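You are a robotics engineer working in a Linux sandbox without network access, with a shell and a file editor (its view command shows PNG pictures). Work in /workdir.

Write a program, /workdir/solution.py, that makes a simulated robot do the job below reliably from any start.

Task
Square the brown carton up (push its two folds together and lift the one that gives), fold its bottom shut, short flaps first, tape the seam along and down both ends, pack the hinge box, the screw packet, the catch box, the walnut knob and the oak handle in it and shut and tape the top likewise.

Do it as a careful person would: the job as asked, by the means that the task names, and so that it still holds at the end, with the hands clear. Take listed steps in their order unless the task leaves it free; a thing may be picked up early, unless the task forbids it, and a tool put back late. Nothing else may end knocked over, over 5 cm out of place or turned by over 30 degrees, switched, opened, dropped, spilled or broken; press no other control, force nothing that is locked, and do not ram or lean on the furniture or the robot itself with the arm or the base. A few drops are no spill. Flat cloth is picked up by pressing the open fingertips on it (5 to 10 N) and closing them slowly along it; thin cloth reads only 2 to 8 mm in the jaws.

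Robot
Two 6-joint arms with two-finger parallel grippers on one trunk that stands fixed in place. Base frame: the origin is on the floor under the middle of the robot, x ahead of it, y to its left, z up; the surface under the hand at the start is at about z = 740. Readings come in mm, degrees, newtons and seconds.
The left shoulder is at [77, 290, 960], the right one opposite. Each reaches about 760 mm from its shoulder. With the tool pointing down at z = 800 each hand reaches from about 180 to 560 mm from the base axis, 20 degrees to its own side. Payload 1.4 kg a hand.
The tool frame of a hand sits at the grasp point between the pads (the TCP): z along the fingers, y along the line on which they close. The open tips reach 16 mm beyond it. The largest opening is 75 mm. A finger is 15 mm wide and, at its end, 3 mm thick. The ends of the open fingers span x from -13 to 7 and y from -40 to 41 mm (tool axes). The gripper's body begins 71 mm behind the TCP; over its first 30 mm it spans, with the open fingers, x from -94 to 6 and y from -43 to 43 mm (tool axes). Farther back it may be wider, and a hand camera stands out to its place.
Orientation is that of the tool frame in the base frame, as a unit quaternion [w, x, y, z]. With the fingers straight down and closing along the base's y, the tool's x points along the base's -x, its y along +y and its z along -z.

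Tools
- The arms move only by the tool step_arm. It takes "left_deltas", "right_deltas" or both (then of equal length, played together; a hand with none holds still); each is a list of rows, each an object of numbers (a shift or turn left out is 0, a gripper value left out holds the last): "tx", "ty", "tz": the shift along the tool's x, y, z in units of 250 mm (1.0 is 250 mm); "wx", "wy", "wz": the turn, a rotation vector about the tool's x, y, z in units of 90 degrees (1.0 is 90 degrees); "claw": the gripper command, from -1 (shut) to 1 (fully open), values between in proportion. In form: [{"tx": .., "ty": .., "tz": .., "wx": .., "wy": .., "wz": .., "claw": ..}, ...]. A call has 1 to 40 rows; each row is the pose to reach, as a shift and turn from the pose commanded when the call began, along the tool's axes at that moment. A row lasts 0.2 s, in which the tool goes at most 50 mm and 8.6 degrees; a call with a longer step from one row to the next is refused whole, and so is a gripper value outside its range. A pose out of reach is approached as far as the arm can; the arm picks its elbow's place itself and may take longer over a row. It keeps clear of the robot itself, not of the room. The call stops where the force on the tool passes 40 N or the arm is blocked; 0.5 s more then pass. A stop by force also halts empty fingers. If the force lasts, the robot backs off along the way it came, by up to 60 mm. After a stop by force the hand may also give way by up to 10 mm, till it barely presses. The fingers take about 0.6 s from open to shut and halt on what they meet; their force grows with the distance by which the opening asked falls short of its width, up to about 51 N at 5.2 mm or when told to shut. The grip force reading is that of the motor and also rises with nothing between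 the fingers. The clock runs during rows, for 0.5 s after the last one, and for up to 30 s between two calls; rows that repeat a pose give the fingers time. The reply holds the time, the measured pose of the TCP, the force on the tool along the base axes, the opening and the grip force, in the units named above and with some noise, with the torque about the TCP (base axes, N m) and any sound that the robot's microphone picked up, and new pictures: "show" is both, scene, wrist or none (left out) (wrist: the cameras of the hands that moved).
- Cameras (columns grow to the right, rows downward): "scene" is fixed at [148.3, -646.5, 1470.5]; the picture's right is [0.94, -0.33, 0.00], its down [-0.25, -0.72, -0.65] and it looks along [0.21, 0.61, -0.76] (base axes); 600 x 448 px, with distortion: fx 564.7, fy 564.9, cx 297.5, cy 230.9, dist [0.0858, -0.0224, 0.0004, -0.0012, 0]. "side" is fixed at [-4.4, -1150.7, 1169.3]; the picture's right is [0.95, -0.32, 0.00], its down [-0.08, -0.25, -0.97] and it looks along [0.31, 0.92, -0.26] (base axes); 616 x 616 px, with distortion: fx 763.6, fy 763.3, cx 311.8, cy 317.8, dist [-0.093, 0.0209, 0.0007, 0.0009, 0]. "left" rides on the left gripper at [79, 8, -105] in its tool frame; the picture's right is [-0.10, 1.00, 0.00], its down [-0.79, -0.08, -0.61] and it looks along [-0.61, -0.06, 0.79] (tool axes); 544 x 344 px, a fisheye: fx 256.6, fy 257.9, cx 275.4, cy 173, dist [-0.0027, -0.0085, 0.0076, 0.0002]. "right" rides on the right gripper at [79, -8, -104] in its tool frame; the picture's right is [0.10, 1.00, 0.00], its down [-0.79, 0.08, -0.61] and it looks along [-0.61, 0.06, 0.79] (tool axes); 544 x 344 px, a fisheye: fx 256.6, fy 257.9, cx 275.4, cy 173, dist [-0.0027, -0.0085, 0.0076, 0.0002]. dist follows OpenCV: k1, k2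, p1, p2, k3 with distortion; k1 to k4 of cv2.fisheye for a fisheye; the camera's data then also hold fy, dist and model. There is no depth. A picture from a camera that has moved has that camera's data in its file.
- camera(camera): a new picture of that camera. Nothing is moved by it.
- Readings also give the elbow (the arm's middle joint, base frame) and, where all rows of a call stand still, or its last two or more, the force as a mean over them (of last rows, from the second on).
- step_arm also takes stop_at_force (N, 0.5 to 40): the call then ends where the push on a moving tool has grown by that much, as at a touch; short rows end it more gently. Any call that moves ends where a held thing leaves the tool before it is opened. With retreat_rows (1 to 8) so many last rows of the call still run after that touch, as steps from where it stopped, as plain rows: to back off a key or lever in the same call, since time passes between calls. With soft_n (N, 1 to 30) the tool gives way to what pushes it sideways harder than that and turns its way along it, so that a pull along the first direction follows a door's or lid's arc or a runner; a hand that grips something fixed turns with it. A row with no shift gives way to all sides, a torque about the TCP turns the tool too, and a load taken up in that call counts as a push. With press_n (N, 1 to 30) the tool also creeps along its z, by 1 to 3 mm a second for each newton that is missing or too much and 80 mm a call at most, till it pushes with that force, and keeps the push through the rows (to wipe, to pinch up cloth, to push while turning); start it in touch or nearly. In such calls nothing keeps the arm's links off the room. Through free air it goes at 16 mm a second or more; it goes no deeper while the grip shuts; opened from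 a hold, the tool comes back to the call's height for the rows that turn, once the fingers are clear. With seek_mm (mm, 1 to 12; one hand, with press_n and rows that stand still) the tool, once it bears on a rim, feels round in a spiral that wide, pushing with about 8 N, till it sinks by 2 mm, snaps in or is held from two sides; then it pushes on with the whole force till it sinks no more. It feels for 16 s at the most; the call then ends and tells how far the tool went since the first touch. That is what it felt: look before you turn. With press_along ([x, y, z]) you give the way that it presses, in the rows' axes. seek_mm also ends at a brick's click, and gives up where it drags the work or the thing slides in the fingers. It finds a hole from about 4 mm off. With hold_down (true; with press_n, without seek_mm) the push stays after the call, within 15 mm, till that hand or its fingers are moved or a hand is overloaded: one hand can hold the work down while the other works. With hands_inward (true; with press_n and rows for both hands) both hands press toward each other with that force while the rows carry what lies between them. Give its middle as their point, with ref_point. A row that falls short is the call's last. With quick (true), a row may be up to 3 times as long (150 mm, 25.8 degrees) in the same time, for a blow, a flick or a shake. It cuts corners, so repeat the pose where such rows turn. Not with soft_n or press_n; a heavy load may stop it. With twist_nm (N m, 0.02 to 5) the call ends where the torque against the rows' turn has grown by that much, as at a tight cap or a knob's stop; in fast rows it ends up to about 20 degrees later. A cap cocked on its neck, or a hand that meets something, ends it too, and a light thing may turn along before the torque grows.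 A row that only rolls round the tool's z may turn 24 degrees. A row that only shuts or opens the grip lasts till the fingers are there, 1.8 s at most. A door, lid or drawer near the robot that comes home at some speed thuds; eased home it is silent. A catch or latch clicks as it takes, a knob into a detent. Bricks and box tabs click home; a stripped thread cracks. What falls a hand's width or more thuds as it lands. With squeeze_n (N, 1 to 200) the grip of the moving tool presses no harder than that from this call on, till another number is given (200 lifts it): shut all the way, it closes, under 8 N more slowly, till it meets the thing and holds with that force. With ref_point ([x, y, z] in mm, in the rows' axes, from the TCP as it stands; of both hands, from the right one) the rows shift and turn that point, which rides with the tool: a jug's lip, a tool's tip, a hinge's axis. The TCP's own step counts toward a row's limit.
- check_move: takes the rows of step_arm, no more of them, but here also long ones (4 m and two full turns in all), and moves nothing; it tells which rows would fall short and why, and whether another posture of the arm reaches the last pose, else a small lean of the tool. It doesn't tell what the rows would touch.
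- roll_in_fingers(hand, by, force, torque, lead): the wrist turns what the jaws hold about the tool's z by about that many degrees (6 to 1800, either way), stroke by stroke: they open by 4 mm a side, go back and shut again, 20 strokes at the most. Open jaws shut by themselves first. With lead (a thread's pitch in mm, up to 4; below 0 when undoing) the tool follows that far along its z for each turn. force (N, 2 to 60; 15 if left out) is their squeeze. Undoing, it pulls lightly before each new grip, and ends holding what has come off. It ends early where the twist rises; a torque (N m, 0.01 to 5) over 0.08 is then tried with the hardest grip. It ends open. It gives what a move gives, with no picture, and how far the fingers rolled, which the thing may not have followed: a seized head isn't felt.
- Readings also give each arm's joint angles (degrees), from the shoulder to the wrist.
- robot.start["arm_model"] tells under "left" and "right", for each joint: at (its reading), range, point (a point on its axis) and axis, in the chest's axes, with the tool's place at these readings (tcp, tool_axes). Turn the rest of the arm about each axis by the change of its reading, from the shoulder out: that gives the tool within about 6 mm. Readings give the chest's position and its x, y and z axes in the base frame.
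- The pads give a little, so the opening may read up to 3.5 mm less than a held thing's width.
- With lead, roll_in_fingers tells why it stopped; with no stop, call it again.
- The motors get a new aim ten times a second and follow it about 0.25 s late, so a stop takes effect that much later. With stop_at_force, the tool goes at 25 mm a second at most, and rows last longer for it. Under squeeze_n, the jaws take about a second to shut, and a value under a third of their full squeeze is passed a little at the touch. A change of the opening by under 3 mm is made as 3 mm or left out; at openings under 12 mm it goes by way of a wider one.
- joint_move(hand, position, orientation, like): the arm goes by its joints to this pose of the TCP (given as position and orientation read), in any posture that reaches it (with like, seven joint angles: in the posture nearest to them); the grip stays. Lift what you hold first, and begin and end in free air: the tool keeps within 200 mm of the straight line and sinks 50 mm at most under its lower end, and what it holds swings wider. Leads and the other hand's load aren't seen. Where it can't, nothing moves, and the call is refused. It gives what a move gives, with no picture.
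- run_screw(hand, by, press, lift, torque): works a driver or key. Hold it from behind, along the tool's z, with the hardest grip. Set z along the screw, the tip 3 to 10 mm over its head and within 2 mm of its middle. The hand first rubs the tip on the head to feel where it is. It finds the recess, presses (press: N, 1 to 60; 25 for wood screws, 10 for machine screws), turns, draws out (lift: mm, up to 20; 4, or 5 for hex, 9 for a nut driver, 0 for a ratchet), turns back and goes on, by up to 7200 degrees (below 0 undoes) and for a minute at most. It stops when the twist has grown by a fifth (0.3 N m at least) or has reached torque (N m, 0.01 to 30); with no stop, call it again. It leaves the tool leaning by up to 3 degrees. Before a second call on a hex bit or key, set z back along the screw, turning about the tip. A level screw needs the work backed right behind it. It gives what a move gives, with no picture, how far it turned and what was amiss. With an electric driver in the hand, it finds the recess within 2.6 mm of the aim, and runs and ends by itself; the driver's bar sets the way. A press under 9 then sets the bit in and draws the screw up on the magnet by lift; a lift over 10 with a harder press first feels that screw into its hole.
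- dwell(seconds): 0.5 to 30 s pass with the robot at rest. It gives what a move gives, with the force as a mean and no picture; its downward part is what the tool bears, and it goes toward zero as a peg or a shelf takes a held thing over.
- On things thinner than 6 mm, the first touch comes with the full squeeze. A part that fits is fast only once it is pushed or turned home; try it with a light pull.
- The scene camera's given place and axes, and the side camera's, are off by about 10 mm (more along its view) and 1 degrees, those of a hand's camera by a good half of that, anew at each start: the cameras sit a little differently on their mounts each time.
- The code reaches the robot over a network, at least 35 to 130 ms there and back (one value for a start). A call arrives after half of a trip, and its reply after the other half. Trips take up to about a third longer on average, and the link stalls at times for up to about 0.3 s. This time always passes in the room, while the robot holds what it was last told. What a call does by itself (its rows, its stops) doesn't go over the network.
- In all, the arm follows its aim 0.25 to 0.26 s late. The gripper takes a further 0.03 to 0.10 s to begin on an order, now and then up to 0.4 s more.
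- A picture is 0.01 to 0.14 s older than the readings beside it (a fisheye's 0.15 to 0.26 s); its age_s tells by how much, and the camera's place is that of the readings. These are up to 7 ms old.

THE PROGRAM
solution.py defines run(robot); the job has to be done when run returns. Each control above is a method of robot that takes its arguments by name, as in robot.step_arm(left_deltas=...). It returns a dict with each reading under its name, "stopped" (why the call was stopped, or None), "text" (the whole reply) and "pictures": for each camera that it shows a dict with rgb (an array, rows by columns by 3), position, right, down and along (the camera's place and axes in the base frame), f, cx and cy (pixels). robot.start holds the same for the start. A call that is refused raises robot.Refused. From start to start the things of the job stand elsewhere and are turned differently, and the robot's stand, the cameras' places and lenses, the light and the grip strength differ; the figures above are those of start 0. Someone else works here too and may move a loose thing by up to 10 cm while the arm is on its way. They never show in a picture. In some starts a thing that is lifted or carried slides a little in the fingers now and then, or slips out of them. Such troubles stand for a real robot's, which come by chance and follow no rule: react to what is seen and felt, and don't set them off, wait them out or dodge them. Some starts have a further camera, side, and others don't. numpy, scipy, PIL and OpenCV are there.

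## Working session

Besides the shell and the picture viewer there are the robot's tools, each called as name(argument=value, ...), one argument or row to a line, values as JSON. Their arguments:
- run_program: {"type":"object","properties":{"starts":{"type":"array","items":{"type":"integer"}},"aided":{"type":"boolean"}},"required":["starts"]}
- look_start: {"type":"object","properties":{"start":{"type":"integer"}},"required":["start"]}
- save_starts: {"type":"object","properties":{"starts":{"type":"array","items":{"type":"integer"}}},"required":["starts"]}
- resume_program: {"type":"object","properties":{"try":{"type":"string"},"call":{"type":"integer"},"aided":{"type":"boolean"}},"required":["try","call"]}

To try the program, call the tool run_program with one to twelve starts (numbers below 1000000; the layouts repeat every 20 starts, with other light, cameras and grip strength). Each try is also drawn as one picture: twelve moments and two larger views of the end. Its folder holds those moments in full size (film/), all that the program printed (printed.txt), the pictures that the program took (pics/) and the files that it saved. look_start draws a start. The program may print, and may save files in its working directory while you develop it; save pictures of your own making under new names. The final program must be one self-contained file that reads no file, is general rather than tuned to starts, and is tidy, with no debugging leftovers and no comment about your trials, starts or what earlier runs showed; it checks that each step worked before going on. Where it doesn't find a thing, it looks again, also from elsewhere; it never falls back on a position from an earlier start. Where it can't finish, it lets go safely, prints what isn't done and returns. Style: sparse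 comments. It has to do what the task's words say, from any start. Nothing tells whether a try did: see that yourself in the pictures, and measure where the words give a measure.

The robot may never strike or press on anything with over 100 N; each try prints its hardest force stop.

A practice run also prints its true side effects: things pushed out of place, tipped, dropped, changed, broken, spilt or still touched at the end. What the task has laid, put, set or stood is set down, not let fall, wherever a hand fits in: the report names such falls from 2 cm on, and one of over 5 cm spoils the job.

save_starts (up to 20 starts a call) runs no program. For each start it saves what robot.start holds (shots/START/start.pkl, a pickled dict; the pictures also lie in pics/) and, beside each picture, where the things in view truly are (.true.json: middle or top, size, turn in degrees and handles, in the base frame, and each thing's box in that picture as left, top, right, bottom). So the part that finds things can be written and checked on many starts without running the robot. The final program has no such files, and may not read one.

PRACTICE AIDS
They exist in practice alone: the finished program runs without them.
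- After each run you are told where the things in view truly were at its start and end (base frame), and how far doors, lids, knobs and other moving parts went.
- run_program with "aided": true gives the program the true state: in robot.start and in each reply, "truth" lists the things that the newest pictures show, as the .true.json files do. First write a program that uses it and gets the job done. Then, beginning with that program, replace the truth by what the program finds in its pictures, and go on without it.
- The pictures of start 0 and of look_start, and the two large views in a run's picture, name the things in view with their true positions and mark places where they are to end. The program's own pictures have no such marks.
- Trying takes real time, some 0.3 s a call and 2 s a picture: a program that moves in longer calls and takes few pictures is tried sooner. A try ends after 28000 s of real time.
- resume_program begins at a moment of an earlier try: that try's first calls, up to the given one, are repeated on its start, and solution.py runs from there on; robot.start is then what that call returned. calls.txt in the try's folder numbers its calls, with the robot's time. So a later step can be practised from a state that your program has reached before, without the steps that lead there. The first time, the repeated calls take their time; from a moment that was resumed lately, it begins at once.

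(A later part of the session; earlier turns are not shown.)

```bash
cd /workdir; cat dev/lib.py; cat dev/job.py; cat solution.py
```

```text
import numpy as np, pickle, json, os, cv2, sys
from scipy.spatial.transform import Rotation as Rot, Slerp
from kin import *
np.set_printoptions(precision=1,suppress=True,linewidth=200)
A=lambda *a: np.array(a,float)
X,Y,Z=np.eye(3)
def q2R(q): return Rot.from_quat([q[1],q[2],q[3],q[0]]).as_matrix()
def R2q(R): x,y,z,w=Rot.from_matrix(R).as_quat(); return [float(w),float(x),float(y),float(z)]
def rot(ax,deg): ax=np.array(ax,float); return Rot.from_rotvec(ax/np.linalg.norm(ax)*np.radians(deg)).as_matrix()
DOWN=frame([0,0,-1],[-1,0,0])
def down(yaw): return rot(Z,yaw)@DOWN
HANDS=('left','right')
class Abort(Exception): pass
class Bot:
    def __init__(s,robot,resume=None):
        s.robot=robot; s.r=dict(robot.start); s.n=0; s.T={}
        s.kin=load(0); s.mem={}
        if resume:
            st=pickle.load(open(f'/workdir/runs/{resume[0]}/state/{resume[1]}.pkl','rb'))
            s.cmd=st['cmd']; s.n=st['n']; s.T=st['T']; s.mem=st['mem']; s.r=st['r']
        else:
            s.cmd={h:s.pose(h) for h in HANDS}
        s.upd(robot.start,False)
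    def upd(s,r,count=True):
        for k,v in r.items():
            if k!='pictures': s.r[k]=v
        if 'truth' in r:
            s.fresh={t['name'].replace('brown carton ','') for t in r['truth']}
            for t in r['truth']: s.T[t['name'].replace('brown carton ','')]=t
        if count: s.n+=1
        return r
    def save(s,label=''):
        os.makedirs('state',exist_ok=True)
        pickle.dump(dict(cmd=s.cmd,n=s.n,T=s.T,mem=s.mem,r=s.r),open(f'state/{s.n}.pkl','wb'))
        if label: print('## call',s.n,label)
    def pose(s,h): return np.array(s.r[h+'_position'],float),q2R(s.r[h+'_orientation'])
    def force(s,h): return np.array(s.r[h+'_wrist_force'])
    def q(s,h): return np.array(s.r[h+'_joint angles'])[[0,1,3,4,5,6]]
    def rep(s,h):
        p,R=s.pose(h); cp,cR=s.cmd[h]
        return f"{h[0]} p{p} e{p-cp} er{np.degrees(Rot.from_matrix(R@cR.T).as_rotvec())} F{s.force(h)} o{s.r[h+'_opening']} g{s.r[h+'_finger_force']} q{s.q(h).round().astype(int)}"
    def jm(s,h,p,R,like=None,v=True):
        kw={} if like is None else dict(like=like)
        r=s.upd(s.robot.joint_move(hand=h,position=[float(x) for x in p],orientation=R2q(R),**kw))
        s.cmd[h]=(np.array(p,float),R)
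        if v: print(s.n,'jm',s.rep(h),r['stopped'] or '')
        s.save(); return r
    def go(s,left=None,right=None,step=30,rstep=7,hold=1,v=True,ok=False,**kw):
        """left/right: (p,R[,claw]) or lists of them, of equal length"""
        W={h:(w if isinstance(w,list) else [w]) for h,w in zip(HANDS,(left,right)) if w is not None}
        n=max(len(w) for w in W.values())
        seq={h:[] for h in W}; cur={h:s.cmd[h] for h in W}
        for i in range(n):
            tg={}
            for h,w in W.items():
                t=w[min(i,len(w)-1)]
                tg[h]=(cur[h][0] if t[0] is None else np.array(t[0],float),cur[h][1] if t[1] is None else t[1],t[2] if len(t)>2 else None)
            k=int(np.ceil(max(1,*[max(np.linalg.norm(tg[h][0]-cur[h][0])/step,np.degrees(Rot.from_matrix(tg[h][1]@cur[h][1].T).magnitude())/rstep) for h in W])-1e-6))
            for h in W:
                rv=Rot.from_matrix(tg[h][1]@cur[h][1].T).as_rotvec()
                for j in range(1,k+1):
                    seq[h].append((cur[h][0]+(tg[h][0]-cur[h][0])*j/k,Rot.from_rotvec(rv*j/k).as_matrix()@cur[h][1],tg[h][2]))
                cur[h]=tg[h][:2]
        for h in W: seq[h]+=[seq[h][-1]]*hold
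        N=len(next(iter(seq.values())))
        for h in W:
            m,qs=feas(s,h,seq[h],s.q(h))
            if m<3.5:
                print('INFEASIBLE',h,m,[ (i,q) for i,q in enumerate(qs) if margin(s.kin[h],q)<4.5][:1],qs[-1],seq[h][-1][0]); raise Abort()
        for a in range(0,N,40):
            args={}
            for h in W:
                p0,R0=s.cmd[h]; rows=[]
                for p,R,c in seq[h][a:a+40]:
                    t=R0.T@(p-p0)/250; w=Rot.from_matrix(R0.T@R).as_rotvec()/(np.pi/2)
                    row=dict(zip(('tx','ty','tz','wx','wy','wz'),map(float,np.r_[t,w])))
                    if c is not None: row['claw']=float(np.clip(c/37.5-1,-1,1))
                    rows.append(row)
                args[h+'_deltas']=rows
            r=s.upd(s.robot.step_arm(**args,**kw))
            extra=[l for l in r['text'].split('\n') if not l.startswith(('stops so far','clock','left_','right_','chest','left joints allow','right joints allow'))]
            for h in W: s.cmd[h]=seq[h][min(a+40,N)-1][:2]
            if v or extra:
                print(s.n,'go',' | '.join(s.rep(h) for h in W),' ; '.join(extra))
            bad=r['stopped'] or any('short' in l for l in extra)
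            if bad or 'press_n' in kw or 'soft_n' in kw:
                for h in W: s.cmd[h]=s.pose(h)
            s.save()
            if bad and not kw.get('stop_at_force') and not ok: raise Abort()
            if bad: break
        return r
    def grip(s,h,w,n=3,**kw): return s.go(**{h:(None,None,w)},hold=n,**kw)
    def cam(s,c,name=None):
        r=s.upd(s.robot.camera(camera=c)); s.save()
        return r['pictures'][c]
    def dwell(s,t):
        r=s.upd(s.robot.dwell(seconds=t)); s.save(); return r
    def carton(s):
        c=s.T.get('brown carton',{})
        o=f"   C {c.get('centre')} yaw{c.get('yaw')} tilt{c.get('tilt')}{'' if 'brown carton' in s.fresh else '(old)'} "
        for k,t in sorted(s.T.items(),key=lambda kv:kv[0].split()[::-1]):
            if 'now' in t: o+=''.join(w[0] for w in k.split())+f"={t['now']:.0f}{'' if k in s.fresh else '?'} "
        return o
def lean(az,tilt,roll=0):
    """tool z leans by tilt from straight down toward azimuth az; at roll 0 tool x points back (camera underneath)"""
    return rot(Z,az)@rot(Y,-tilt)@DOWN@rot(Z,roll)
def tcp(tip,R): return np.array(tip,float)-16*R[:,2]
KP=A(320,380,330,13.5,13.5,11)
def loaded(b,h,tip,R,F,claw=None):
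    """command that puts the tip at `tip` while it pushes with F"""
    k=b.kin[h]; q,e=k.ik(tcp(tip,R),R,b.q(h))
    if e>2: print('IK!',h,round(e,1),q)
    p,RR,P,Ax=k.fk(q,True)
    tau=np.cross(Ax,(np.array(tip)-P)/1000)@np.array(F,float)
    p2,R2=k.fk(q+np.degrees(tau/KP))
    return (p2+tcp(tip,R)-p,R2@RR.T@R,claw)
def tipof(b,h):
    p,R=b.pose(h); return p+16*R[:,2]
def margin(k,q): return float(min((q-k.rng[:,0]).min(),(k.rng[:,1]-q).min()))
def feas(b,h,poses,q0=None):
    k=b.kin[h] if hasattr(b,'kin') else b[h]; q=q0 if q0 is not None else k.at; m=99; out=[]
    for w in poses:
        q,e=k.ik(w[0],w[1],q); out.append(q.round().astype(int))
        m=min(m,margin(k,q) if e<1 else -e)
    return round(m,1),out

def guard(f):
    def run(robot):
        try: f(robot)
        except Abort: print('ABORT')
    return run

RG=lean(0,38,0); PG=A(-62,-17.5,-4)
def gunM(e,az=180):
    t=rot(Z,az)@X; e=np.radians(e)
    x=-np.cos(e)*t-np.sin(e)*Z; y=-np.sin(e)*t+np.cos(e)*Z
    return np.column_stack([x,y,np.cross(x,y)])
def gunpose(b,c,e,az=180,F=(0,0,0),h='right'):
    """command that puts the roller centre at c, pushing with F, gun weight compensated"""
    M=gunM(e,az); p=np.array(c)+M@(PG-A(138,-50,0)); R=M@RG
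    k=b.kin[h]; q,er=k.ik(p,R,b.q(h))
    if er>2: print('IK!',h,round(er,1),q)
    p1,R1,P,Ax=k.fk(q,True); cg=np.array(c)+M@(A(20,0,0)-A(138,-50,0))
    tau=np.cross(Ax,(np.array(c)-P)/1000)@np.array(F,float)+np.cross(Ax,(cg-P)/1000)@A(0,0,4.5)
    p2,R2=k.fk(q+np.degrees(tau/KP))
    return (p2+p-p1,R2@R1.T@R)
def roller(b,h='right'):
    p,R=b.pose(h); M=R@RG.T; return p-M@(PG-A(138,-50,0))
def stiffness(b,h,tip):
    p,RR,P,Ax=b.kin[h].fk(b.q(h),True)
    J=np.cross(Ax,(np.array(tip)-P)/1000).T
    return np.linalg.inv(J@np.diag(1/KP)@J.T)/1000
class Push:
    """tip target with a feed-forward force that is corrected from the readings"""
    def __init__(s,b,h,tip,R,F=(0,0,0),claw=None,press=None,cap=14):
        s.b,s.h,s.tip,s.R,s.F,s.claw,s.press,s.cap=b,h,np.array(tip,float),R,np.array(F,float),claw,press,cap
    def cmd(s): return loaded(s.b,s.h,s.tip,s.R,s.F,s.claw)
    def learn(s,gain=0.8):
        e=s.tip-tipof(s.b,s.h); K=stiffness(s.b,s.h,s.tip); s.e=e.copy()
        if s.press is not None:
            n=s.press; s.tip-=n*(e@n); e=e-n*(e@n)
            d=K@e; d-=n*(d@n)
        else: d=K@e
        s.F=s.F+gain*d
        if s.press is None: s.F*=min(1,s.cap/np.linalg.norm(s.F))
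        else:
            t=s.F-n*(s.F@n); s.F-=t*(1-min(1,s.cap/(np.linalg.norm(t)+1e-9)))
def both(b,*ps,**kw):
    b.go(**{p.h:p.cmd() for p in ps},step=kw.pop('step',10),rstep=4,v=0,hold=0,**kw)
    for p in ps: p.learn()
def jpath(b,h,goal,n=8,q0=None):
    k=b.kin[h]; qa,_=k.ik(*b.cmd[h],b.q(h)); qb,e=k.ik(goal[0],goal[1],qa if q0 is None else q0)
    if e>1: print('IK! jpath',e,qb)
    ws=[k.fk(qa+(qb-qa)*i/n) for i in range(1,n)]
    return ws+[goal]
def check(b,**W):
    args={}
    for h,ws in W.items():
        p0,R0=b.cmd[h]; rows=[]
        for w in ws:
            t=R0.T@(w[0]-p0)/250; v=Rot.from_matrix(R0.T@w[1]).as_rotvec()/(np.pi/2)
            rows.append(dict(zip(('tx','ty','tz','wx','wy','wz'),map(float,np.r_[t,v]))))
        args[h+'_deltas']=rows
    r=b.robot.check_move(**args); b.n+=1
    return r['text'] if isinstance(r,dict) else r
from lib import *
def st(b,s,cam='side'):
    b.cam(cam); print(s,'L',b.force('left'),'R',b.force('right'),b.carton())
def axes(psi): a=rot(Z,psi)@X; return a,np.cross(Z,a)
def swing(b,**goals):
    b.go(**{h:jpath(b,h,g) for h,g in goals.items()},v=0,step=40,rstep=8)
def square(b):
    c=b.T['brown carton']; C=A(*c['centre'][:2],740); yaw=c['yaw']; u,v=axes(yaw)
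    P=lambda a,bb,z: C+a*u+bb*v+z*Z
    RL=lean(yaw,42,-90); RR=lambda l: lean(yaw+180,l,90)
    swing(b,left=(tcp(P(-114,0,70),RL),RL,0),right=(tcp(P(243,0,70),RR(42)),RR(42),0))
    b.go(left=(tcp(P(-114,0,-10),RL),RL,0),step=5,stop_at_force=6,v=0)
    b.go(right=(tcp(P(243,0,-10),RR(42)),RR(42),0),step=5,stop_at_force=6,v=0)
    zl=tipof(b,'left')[2]-740; zr=tipof(b,'right')[2]-740; print('touch',zl,zr)
    def at(th,F,up=0,W=0,s=130,Fz=0):
        t=np.radians(th); d=A(189+130*np.cos(t),130*np.sin(t)); d/=np.linalg.norm(d); f=F*(d[0]*u+d[1]*Z)+Fz*Z
        R=RR(np.interp(th,[0,90,140],[42,42,20])); y=R[:,1]*np.sign(R[2,1])
        return (loaded(b,'left',P(-95,0,zl),RL,f*A(1,1,0)-(3+F/5)*Z),
                loaded(b,'right',P(92+s*np.cos(t),0,zr+up+s*np.sin(t))+y*W/2,R,-f,W))
    def run(seq,**kw):
        w=[at(*s) for s in seq]; b.go(left=[x[0] for x in w],right=[x[1] for x in w],step=6,rstep=2,v=0,**kw)
    for h in (3,5,1,7):
        b.go(left=(tcp(P(-108,0,zl+1),RL),RL),right=(tcp(P(236,0,zr+h),RR(42)),RR(42)),step=6,v=0)
        run([(0,0,h),(0,6,h)]); st(b,'pre')
        for F,dz in ((12,1),(18,3),(24,6),(28,9)):
            run([(0,F,h+dz)]); st(b,(h,F)); print(tipof(b,'left')-P(-95,0,0),tipof(b,'right')-P(222,0,0))
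            if b.T['right wall']['now']>5: break
        if b.T['right wall']['now']>5: break
    else: raise Abort()
    run([(7,22),(10,20),(15,17),(22,14),(30,12)]); st(b,30)
    run([(40,10),(50,8),(60,7),(70,6),(80,5),(86,5)]); st(b,86)
    run([(86,4,0,W,130,1) for W in (12,24,36)]+[(88,4,0,36,120,2),(92,4,0,36,108,5),(100,3,0,36,106,9)]); st(b,'cradle')
    b.go(left=[(tcp(P(-130,0,20),RL),RL),(tcp(P(-210,-30,130),RL),RL)],v=0)
    b.go(right=[at(t,0,0,36,108,10)[1] for t in (110,120,130,140)],step=6,v=0); b.dwell(4); st(b,140)
    b.go(right=[at(t,0,0,36,108,3)[1] for t in (130,120,110,100,90)]+[(tcp(P(130,0,190),RR(42)),RR(42))],step=8,v=0)
    st(b,'free'); b.save('squared')
def stand(b,W,psi):
    c=b.T['brown carton']; C=A(*c['centre'][:2],740); yaw=c['yaw']; u,v=axes(yaw); a,l=axes(psi)
    R=lambda k,y: rot(Z,y)@rot(Y,-k)@rot(X,-35)@DOWN@rot(Z,90)
    g=C-105*v+132*Z-20*u; R0=R(55,yaw+90)
    swing(b,right=(A(300,-380,980),lean(0,20),75),left=(g-R0[:,2]*60+A(0,50,50),R0,60))
    b.go(left=[(g-R0[:,2]*50,R0,60),(g,R0,60)],v=0); b.grip('left',0,squeeze_n=25,v=0); st(b,'pinch')
    e=W+66*l-20*a; mid=(yaw+90+psi+90)/2
    b.go(left=[(g+25*v+90*Z,R(35,yaw+90)),((C+65*v+e)/2+265*Z,R(5,mid)),(e+240*Z,R(0,psi+90))],step=15,rstep=4,v=0); st(b,'hang')
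    b.go(left=(e+207*Z,R(0,psi+90)),step=8,v=0); st(b,'down'); print(b.rep('left'))
    b.grip('left',50,v=0); p,Rl=b.cmd['left']
    b.go(left=(p-70*Rl[:,2],lean(psi,35)),v=0); st(b,'standing'); b.save('standing')
def truebox(b):
    T=b.T; P=[A(*T[k]['centre']) for k in ('brown carton','back wall','left wall','right wall')]
    C=np.mean(P,0); C[2]=740; d=P[3]-P[2]; psi=np.degrees(np.arctan2(d[1],d[0]))
    psi=(psi+130)%180-130
    print('box',C,round(psi,1),[k for k in ('brown carton','back wall','left wall','right wall') if k not in b.fresh]); return C,psi
import sys; sys.path.insert(0,'/workdir/dev')
from job import *
@guard
def run(robot):
    b=Bot(robot); square(b); stand(b,A(405,-90,740),-42); b.cam('scene'); truebox(b)
```

```bash
cd /workdir; cat dev/kin.py; cat dev/dry.py; cat dev/vis.py; cat dev/mont.py dev/crop.py; ls runs | tail -5; ls runs/048_start1
```

```text
import numpy as np, pickle
from scipy.spatial.transform import Rotation as Rot
def rodr(a, t):
    K=np.array([[0,-a[2],a[1]],[a[2],0,-a[0]],[-a[1],a[0],0]])
    return np.eye(3)+np.sin(t)*K+(1-np.cos(t))*K@K
class Kin:
    def __init__(s, start, hand):
        m=start['arm_model'][hand]
        s.idx=[i for i,r in enumerate(m['range']) if r[1]>r[0]]
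        s.at=np.array(m['at'])[s.idx]; s.rng=np.array(m['range'])[s.idx]
        c=np.array(start['chest position'])
        s.pt=np.array(m['point'])[s.idx]+c
        s.ax=np.array(m['axis'])[s.idx]; s.ax/=np.linalg.norm(s.ax,axis=1)[:,None]
        s.tcp=np.array(m['tcp'])+c; s.R=Rot.from_matrix(np.array(m['tool_axes']).T).as_matrix()
    def fk(s,q,full=False):
        R=np.eye(3); t=np.zeros(3); P=[];A=[]
        for i in range(6):
            P.append(R@s.pt[i]+t); A.append(R@s.ax[i])
            r=rodr(s.ax[i],np.radians(q[i]-s.at[i]))
            t=t+R@(s.pt[i]-r@s.pt[i]); R=R@r
        p=R@s.tcp+t; Rt=R@s.R
        return (p,Rt,np.array(P),np.array(A)) if full else (p,Rt)
    def ik(s,p,R,q0=None,it=60,margin=0):
        q=np.array(s.at if q0 is None else q0,float)
        for k in range(it):
            pp,RR,P,A=s.fk(q,True)
            e=np.r_[p-pp,200*Rot.from_matrix(R@RR.T).as_rotvec()]
            if np.linalg.norm(e)<0.05: break
            J=np.vstack([np.cross(A,pp-P).T,200*A.T])
            dq=np.degrees(np.linalg.solve(J.T@J+100*np.eye(6),J.T@e))
            dq*=min(1,20/np.abs(dq).max())
            q=np.clip(q+dq,s.rng[:,0]+margin,s.rng[:,1]-margin)
        return q,np.linalg.norm(e)
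def frame(z,x):
    z=np.array(z,float); z/=np.linalg.norm(z); x=np.array(x,float); x-=z*(x@z); x/=np.linalg.norm(x)
    return np.column_stack([x,np.cross(z,x),z])
def load(i=0):
    s=pickle.load(open(f'/workdir/shots/{i}/start.pkl','rb'))
    return {h:Kin(s,h) for h in ('left','right')}
import sys,os,pickle; sys.path[:0]=['/workdir/dev','/workdir']
import lib; from lib import *
os.makedirs('/tmp/dry',exist_ok=True); os.chdir('/tmp/dry')
class Fake:
    def __init__(s,i=1):
        import json
        s.start=pickle.load(open(f'/workdir/shots/{i}/start.pkl','rb'))
        import glob
        s.start['truth']=[t for f in glob.glob(f'/workdir/shots/{i}/pics/*.true.json') for t in json.load(open(f))['things']]
        s.b=None
        for t in s.start['truth']:
            if t['name'].endswith('right wall'): t['now']=9
    def rep(s): return dict(stopped=None,text='',pictures={c:None for c in('left','right','side','scene')},clock=0)
    def put(s,r,h,p,R,q=None):
        q,e=s.b.kin[h].ik(p,R,s.b.q(h) if q is None else q)
        r[h+'_position']=list(p); r[h+'_orientation']=R2q(R); r[h+'_joint angles']=list(np.insert(q,2,0))
    def step_arm(s,left_deltas=None,right_deltas=None,**kw):
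        r=s.rep()
        for h,rows in zip(HANDS,(left_deltas,right_deltas)):
            if not rows: continue
            p0,R0=s.b.cmd[h]; q=s.b.q(h)
            for w in rows:
                p=p0+R0@A(w['tx'],w['ty'],w['tz'])*250; R=R0@Rot.from_rotvec(A(w['wx'],w['wy'],w['wz'])*np.pi/2).as_matrix()
                q,e=s.b.kin[h].ik(p,R,q)
            s.put(r,h,p,R,q)
        return r
    def joint_move(s,hand,position,orientation,like=None):
        r=s.rep(); s.put(r,hand,np.array(position),q2R(orientation),None if like is None else np.array(like)[[0,1,3,4,5,6]]); return r
    def camera(s,camera): return s.rep()
    def check_move(s,**k): return s.rep()
    def dwell(s,seconds): return s.rep()
f=Fake(int(sys.argv[1]) if len(sys.argv)>1 else 1)
old=Bot.__init__
def init(s,robot,resume=None):
    if resume: robot.start.pop('truth',None)
    s.fresh=set(); old(s,robot,resume); f.b=s
Bot.__init__=init; Bot.carton=lambda s:''; Bot.rep=lambda s,h:f"{h[0]} {s.pose(h)[0].round()} q{s.q(h).round().astype(int)}"
import solution; solution.run(f)
import numpy as np, cv2, json, pickle
def project(c,P):
    P=np.asarray(P,float); d=P-np.asarray(c['position'])
    x,y,z=d@np.asarray(c['right']),d@np.asarray(c['down']),d@np.asarray(c['along'])
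    k=c['dist']
    if c['model']=='fisheye':
        r=np.hypot(x,y)+1e-9; th=np.arctan2(r,z); t2=th*th
        s=th*(1+t2*(k[0]+t2*(k[1]+t2*(k[2]+t2*k[3]))))/r
        u,v=x*s,y*s; ok=th<1.3
    else:
        ok=z>1; z=np.where(ok,z,1); a,b=x/z,y/z; r2=a*a+b*b; ok&=r2<0.9
        g=1+r2*(k[0]+r2*(k[1]+r2*k[4]))
        u=a*g+2*k[2]*a*b+k[3]*(r2+2*a*a); v=b*g+k[2]*(r2+2*b*b)+2*k[3]*a*b
    uv=np.stack([c['f']*u+c['cx'],c['fy']*v+c['cy']],-1)
    return np.where(ok[...,None],uv,-1e4)
def ray(c,uv):
    uv=np.asarray(uv,float); sh=uv.shape[:-1]; p=uv.reshape(-1,1,2)
    K=np.array([[c['f'],0,c['cx']],[0,c['fy'],c['cy']],[0,0,1]])
    if c['model']=='fisheye':
        m=(p[:,0]-[c['cx'],c['cy']])/[c['f'],c['fy']]; rd=np.linalg.norm(m,axis=1)+1e-12; th=rd.copy(); k=c['dist']
        for _ in range(6): t2=th*th; th=rd/(1+t2*(k[0]+t2*(k[1]+t2*(k[2]+t2*k[3]))))
        d=np.c_[m/rd[:,None]*np.sin(th)[:,None],np.cos(th)]
    else:
        m=cv2.undistortPoints(p,K,np.array(c['dist'],float))[:,0]; d=np.c_[m,np.ones(len(m))]
    d=d@np.array([c['right'],c['down'],c['along']]); d/=np.linalg.norm(d,axis=1)[:,None]
    return d.reshape(*sh,3)
def onplane(c,uv,z):
    d=ray(c,uv); o=np.asarray(c['position']); return o+d*((z-o[2])/d[...,2])[...,None]
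def ortho(c,z=740,xr=(0,900),yr=(-750,550),res=2):
    xs=np.arange(xr[1],xr[0],-res); ys=np.arange(yr[1],yr[0],-res)
    P=np.stack(np.broadcast_arrays(xs[:,None],ys[None,:],z),-1).astype(float)
    uv=project(c,P).astype(np.float32)
    return cv2.remap(c['rgb'],uv[...,0],uv[...,1],cv2.INTER_LINEAR)
def loadpic(path):
    c=json.load(open(path[:-4]+'.json')); c['rgb']=cv2.imread(path)[...,::-1].copy(); return c
import sys,glob,cv2,numpy as np
# mont.py run pattern [cols] [scale] [from]
run=sorted(glob.glob('/workdir/runs/*'))[-1] if sys.argv[1]=='-' else glob.glob(f'/workdir/runs/{sys.argv[1]}*')[0]
pats=sys.argv[2].split(',')
cols=int(sys.argv[3]) if len(sys.argv)>3 else 3
sc=float(sys.argv[4]) if len(sys.argv)>4 else 1
fr=int(sys.argv[5]) if len(sys.argv)>5 else 1
to=int(sys.argv[6]) if len(sys.argv)>6 else 1e9
fs=sorted({f for p in pats for f in glob.glob(f'{run}/pics/*{p}*.png')},key=lambda f:(int(f.split('/')[-1].split('_')[0]),f))
fs=[f for f in fs if fr<=int(f.split('/')[-1].split('_')[0])<=to]
ims=[]
for f in fs:
    im=cv2.imread(f); sc=float(sys.argv[4])*(0.5584 if 'side' in f else 0.768 if 'scene' in f else 1); im=cv2.resize(im,None,fx=sc,fy=sc,interpolation=cv2.INTER_CUBIC if sc>1 else cv2.INTER_AREA)
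    cv2.putText(im,f.split('/')[-1][:-4],(4,16),0,0.55,(0,255,255),2); ims.append(im)
rows=[ims[i:i+cols] for i in range(0,len(ims),cols)]
W=max(sum(i.shape[1] for i in r) for r in rows)
out=[]
for r in rows:
    o=np.zeros((max(i.shape[0] for i in r),W,3),np.uint8); x=0
    for im in r: o[:im.shape[0],x:x+im.shape[1]]=im; x+=im.shape[1]
    out.append(o)
out=np.vstack(out)
cv2.imwrite('/workdir/v/m.png',out); print(run,len(fs),out.shape)
import sys,glob,cv2,numpy as np
# crop.py run pats x0 y0 x1 y1 scale cols [from to]
a=sys.argv
run=sorted(glob.glob('/workdir/runs/*'))[-1] if a[1]=='-' else glob.glob(f'/workdir/runs/{a[1]}*')[0]
x0,y0,x1,y1=map(int,a[3:7]); sc=float(a[7]); cols=int(a[8]); fr=int(a[9]) if len(a)>9 else 1; to=int(a[10]) if len(a)>10 else 1e9
fs=sorted({f for p in a[2].split(',') for f in glob.glob(f'{run}/pics/*{p}*.png')},key=lambda f:(int(f.split('/')[-1].split('_')[0]),f))
fs=[f for f in fs if fr<=int(f.split('/')[-1].split('_')[0])<=to]
ims=[]
for f in fs:
    im=cv2.resize(cv2.imread(f)[y0:y1,x0:x1],None,fx=sc,fy=sc,interpolation=cv2.INTER_CUBIC if sc>1 else cv2.INTER_AREA)
    cv2.putText(im,f.split('/')[-1][:3],(2,14),0,0.5,(0,255,255),2); ims.append(im)
while len(ims)%cols: ims.append(ims[0]*0)
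out=np.vstack([np.hstack(ims[i:i+cols]) for i in range(0,len(ims),cols)])
cv2.imwrite('/workdir/v/m.png',out); print(run,len(fs),out.shape)
044_start1
045_start1
046_start1
047_start1
048_start1
calls.txt
film
film.png
pics
printed.txt
solution.py
state
```

```bash
cd /workdir; cat runs/038_start1/solution.py; echo ------; cat runs/043_start1/solution.py; echo -----; cat runs/044_start1/solution.py; echo ------; cat runs/046_start1/solution.py; echo; cat runs/047_start1/solution.py
```

```text
import sys; sys.path.insert(0,'/workdir/dev')
from lib import *
@guard
def run(robot):
    b=Bot(robot,('033_start1',84))
    def st(s): b.cam('side'); print(s,b.force('left'),b.force('right'),b.carton())
    yaw=-94; u=rot(Z,yaw)@X; v=np.cross(Z,u); C=A(329,-51,902)
    def pl(H,n,s,z,R,W=75):
        yi=R[:,1]*np.sign(R[:,1]@n)
        return (tcp(H+s*n+z*Z-yi*W/2,R),R,W)
    H=C+93*u-4*Z+30*v; n=-u; R=lean(yaw+90,7)
    b.go(right=[pl(H,n,W-6,-38,R,W) for W in (45,32,17)],hold=2,v=0); b.dwell(6)
    b.go(right=pl(H,n,42,-36,R),hold=3,v=0)
    b.go(right=[pl(H,n,40,20,R),pl(H,n,20,90,R)],step=12,v=0)
    g,R=b.cmd['left']
    b.grip('left',50,v=0); b.go(left=(g+A(-10,90,90),R),v=0)
    RR=lean(yaw+180,35); g=C+45*u+50*Z
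    b.go(right=[(g+60*Z+30*u,RR,50),(g,RR,50)],v=0); b.grip('right',0,squeeze_n=30,v=0)
    b.go(right=(g-5*Z,RR),v=0); st('held')
    H=C-92*u-4*Z+30*v; n=u; R=lean(yaw+90,7)
    b.go(left=[pl(H,n,-50,80,R),pl(H,n,-30,50,R)],v=0)
    b.go(left=[pl(H,n,*w,R) for w in ((0,48),(20,42),(35,30),(42,8),(40,-15),(38,-38))],step=10,v=0)
    b.go(left=[pl(H,n,W-6,-38,R,W) for W in (45,32,17)],hold=2,v=0); b.dwell(6)
    b.go(left=pl(H,n,42,-36,R),hold=3,v=0)
    b.go(left=[pl(H,n,40,20,R),pl(H,n,20,75,R),pl(H,n,-100,85,lean(-60,30))],step=12,v=0); st('off'); b.save('shorts')
    C2=A(430,-50,902)
    c0=C+65*v
    def at(f,dz):
        Rz=rot(Z,-86*f); return (c0+(C2-c0)*f+Rz@(g-c0)+dz*Z,Rz@RR)
    b.go(right=[at(f,2) for f in (0,.25,.5,.75,1)]+[at(1,-3)],step=15,rstep=5,v=0)
    b.grip('right',50,v=0); p,R=b.cmd['right']
    b.go(right=[(p+A(-10,0,50),R),(A(330,-230,1000),lean(45,35))],v=0); st('free'); b.save('radial')
    f,k=A(*b.T['front bottom flap']['pivot']),A(*b.T['back bottom flap']['pivot'])
    C=(f+k)/2 if k[1]<-90 else C2; a=rot(Z,2)@X; l=np.cross(Z,a); print(C); b.mem['C']=C
    RL=lean(2,30); g=C+66*l-45*a+42*Z
    b.go(left=[(g+60*Z-30*a,RL,50),(g,RL,50)],v=0); b.grip('left',0,squeeze_n=30,v=0)
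    b.go(left=loaded(b,'left',g+16*RL[:,2],RL,-8*Z),v=0); st('held')
    def pad(an,r,k,F=0,x=40,out=0):
        t=np.radians(an); R=lean(92,k)
        tip=C-63*l+x*a+r*(np.sin(t)*l+np.cos(t)*Z)+(5+out)*(np.sin(t)*Z-np.cos(t)*l)
        return loaded(b,'right',tip,R,F*(np.cos(t)*l-np.sin(t)*Z),75)
    b.go(right=[pad(0,70,40,out=40),pad(0,48,40,out=15)],v=0)
    for seq in ([(0,48,40,0),(15,48,40,1)],[(30,48,40,2),(45,46,40,3)],[(60,44,40,3),(75,42,40,4),(90,40,40,4)],[(90,40,40,10)]):
        b.go(right=[pad(*w) for w in seq],step=8,v=0); st(seq[-1])
    b.save('right shut')
    b.go(left=(g,RL),v=0); b.grip('left',56,v=0)
    def stra(an,r,F=0,x=-55):
        t=np.radians(an)
        tip=C+63*l+x*a+r*(-np.sin(t)*l+np.cos(t)*Z)+4.5*(np.sin(t)*Z+np.cos(t)*l)-28*l
        return loaded(b,'left',tip,RL,F*(-np.cos(t)*l-np.sin(t)*Z),56)
    for seq in ([(0,42,0),(15,42,1)],[(30,42,2),(45,42,3)],[(60,40,3),(75,38,4),(90,36,4)],[(90,36,14)]):
        b.go(left=[stra(*w) for w in seq],step=8,v=0); st(seq[-1])
    b.save('both shut')
    b.go(right=[pad(90,40,40,0),pad(90,-20,40,out=50),(A(400,-330,980),lean(70,30),60)],v=0); st('right off'); b.cam('scene'); b.cam('left'); b.save('left holds')
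------
import sys; sys.path.insert(0,'/workdir/dev')
from lib import *
@guard
def run(robot):
    b=Bot(robot,('038_start1',105))
    def st(s): b.cam('side'); print(s,'L',tipof(b,'left')-C,b.force('left'),'R',tipof(b,'right')-C,b.force('right'),b.carton()[:75])
    C=A(411.5,-52.5,902); psi=2; a=rot(Z,psi)@X; l=np.cross(Z,a)
    def pose(h,lat,z,k=58,Fh=0,Fv=0):
        s=1 if h=='left' else -1
        R=lean(psi-90*s,k)
        return loaded(b,h,C+s*l*lat+z*Z,R,-s*l*Fh-Fv*Z,75)
    def two(*ws,**kw): b.go(**{h:[pose(h,*w) for w in ws] for h in HANDS},v=0,**kw)
    two((130,80),(90,54))
    for ws in ([(68,54,58,1,0)],[(58,53,58,5,1),(50,50,58,6,2)],[(42,46,58,6,4),(36,41,58,5,6)],[(32,30,58,4,8),(32,20,58,2,10)],[(32,8,58,0,12)]):
        two(*ws,step=8); st(ws[-1])
    b.dwell(6); b.save('both')
    two((50,60),(110,90),step=15); st('free'); b.save('creased')
-----
import sys; sys.path.insert(0,'/workdir/dev')
from lib import *
@guard
def run(robot):
    b=Bot(robot,('043_start1',119))
    def st(s): b.cam('side'); print(s,'L',tipof(b,'left')-C,b.force('left'),'R',roller(b)-C,b.force('right'),b.carton()[:75])
    C=A(411.5,-53.5,902); psi=2; a=rot(Z,psi)@X; l=np.cross(Z,a)
    G=rot(Z,22); p=A(438,-567,769)+G@PG; R=G@RG
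    b.go(right=[(A(350,-330,1000),lean(30,40),60),(p+A(0,0,200),R,60),(p+A(0,0,50),R,60)],v=0)
    b.go(right=(p,R,60),step=15,v=0); b.grip('right',0,squeeze_n=200)
    b.go(right=(p+A(0,0,150),R),v=0)
    RL=lean(psi,40)
    def hold(z,F): return loaded(b,'left',C-68*a+z*Z,RL,-F*Z,50)
    b.go(left=[hold(90,0),hold(50,0)],v=0)
    b.go(left=[hold(30,4),hold(5,16)],step=8,v=0); st('held'); b.save('straddle')
    g=lambda u,z,e=60,Fa=0,Fz=0,lat=0: gunpose(b,C+u*a+z*Z+lat*l,e,psi+180,-Fa*a-Fz*Z)
    b.go(right=jpath(b,'right',g(135,40,45,lat=-150))+[g(135,40,50),g(135,20,60)],v=0); st('over'); b.cam('scene'); b.cam('right'); b.save('over')
    b.go(right=[g(130,-55)],v=0); st('down'); b.cam('scene')
    b.go(right=[g(108,-55,Fa=6)],step=8,v=0); st('press'); b.cam('scene'); b.save('press')
    for z in (-35,-15):
        b.go(right=[g(108,z,Fa=6)],step=8,v=0); st(z)
    b.go(right=[g(108,0,Fa=6),g(104,10,Fa=4,Fz=4),g(95,15,Fa=1,Fz=8),g(75,15,Fz=10)],step=8,v=0); st('top'); b.cam('scene')
    b.go(right=[g(40,15,Fz=12)],step=8,v=0); st('top'); b.cam('scene'); b.cam('left'); b.save('top')
    print(b.r['text'])
------
import sys; sys.path.insert(0,'/workdir/dev')
from lib import *
@guard
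def run(robot):
    b=Bot(robot,('044_start1',141))
    def st(s): b.cam('side'); print(s,'L',tipof(b,'left')-C,b.force('left'),'R',roller(b)-C,b.force('right'),b.carton()[:75])
    C=A(411.5,-53.5,902); psi=2; a=rot(Z,psi)@X; l=np.cross(Z,a)
    g=lambda u,z,e=60,Fa=0,Fz=0,lat=0: gunpose(b,C+u*a+z*Z+lat*l,e,psi+180,-Fa*a-Fz*Z)
    b.go(right=[g(104,5,60,Fa=2),g(100,22,60,Fa=2)],step=8,v=0); st('up'); b.cam('scene')
    b.go(right=[g(84,20,60,Fa=2,Fz=3),g(66,15,62,Fa=2,Fz=8)],step=8,v=0,ok=True); st('top'); b.cam('scene')
    b.go(right=[g(120,45,50)],step=8,v=0); st('off'); b.cam('scene')
    b.go(right=[g(135,40,45,lat=-150)],v=0); b.cam('scene')
    RL=lean(psi,40)
    b.go(left=(tcp(C-68*a+90*Z,RL),RL),v=0); b.cam('scene')
    RL=lean(-60,30)
    b.go(left=[(A(450,60,1000),lean(-30,35)),(A(590,-10,900),lean(-45,40))],v=0); b.cam('left'); b.cam('scene')

import sys; sys.path.insert(0,'/workdir/dev')
from lib import *
@guard
def run(robot):
    b=Bot(robot)
    R=lean(-20,72)
    b.go(left=[(A(420,60,930),lean(-20,45),0),(A(450,10,850),R,0)],v=0)
    b.go(left=(A(450,10,765),R),step=5,stop_at_force=7); print('tip',tipof(b,'left')); b.cam('side')
    b.go(left=[(A(450,10,860),R),(A(350,250,980),lean(-30,30))],v=0)
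    def gp(C,psi,u,z,e,tilt):
        M=gunM(e,psi+180); return C+u*(rot(Z,psi)@X)+z*Z+M@(PG-A(138,-50,0)),M@lean(0,tilt,180)
    b.jm('right',*gp(A(410,-60,902),-45,108,12,70,0),v=0)
    path=[(112,-45,92),(108,12,70),(40,15,50),(0,15,45),(-60,15,35),(-95,15,28),(-108,0,25),(-108,-45,25)]
    for x,y,psi,tilt in ((410,-60,-45,0),(380,-60,-45,0),(410,-60,-45,15),(410,-60,-45,-15),(410,-110,-45,0),(410,-30,-35,0),(410,-60,-60,0)):
        C=A(x,y,902); a=rot(Z,psi)@X; l=np.cross(Z,a)
        R1=lean(psi-25,52); R2=lean(-90,55)
        L=[(tcp(C-65*a,R1),R1)]*3+[(tcp(C+130*l+60*Z,R2),R2)]+[(tcp(C+55*a+20*l,R2),R2)]*4
        print(x,y,psi,tilt,check(b,left=L,right=[gp(C,psi,*w,tilt) for w in path])[:420].replace('\n',' '))
```

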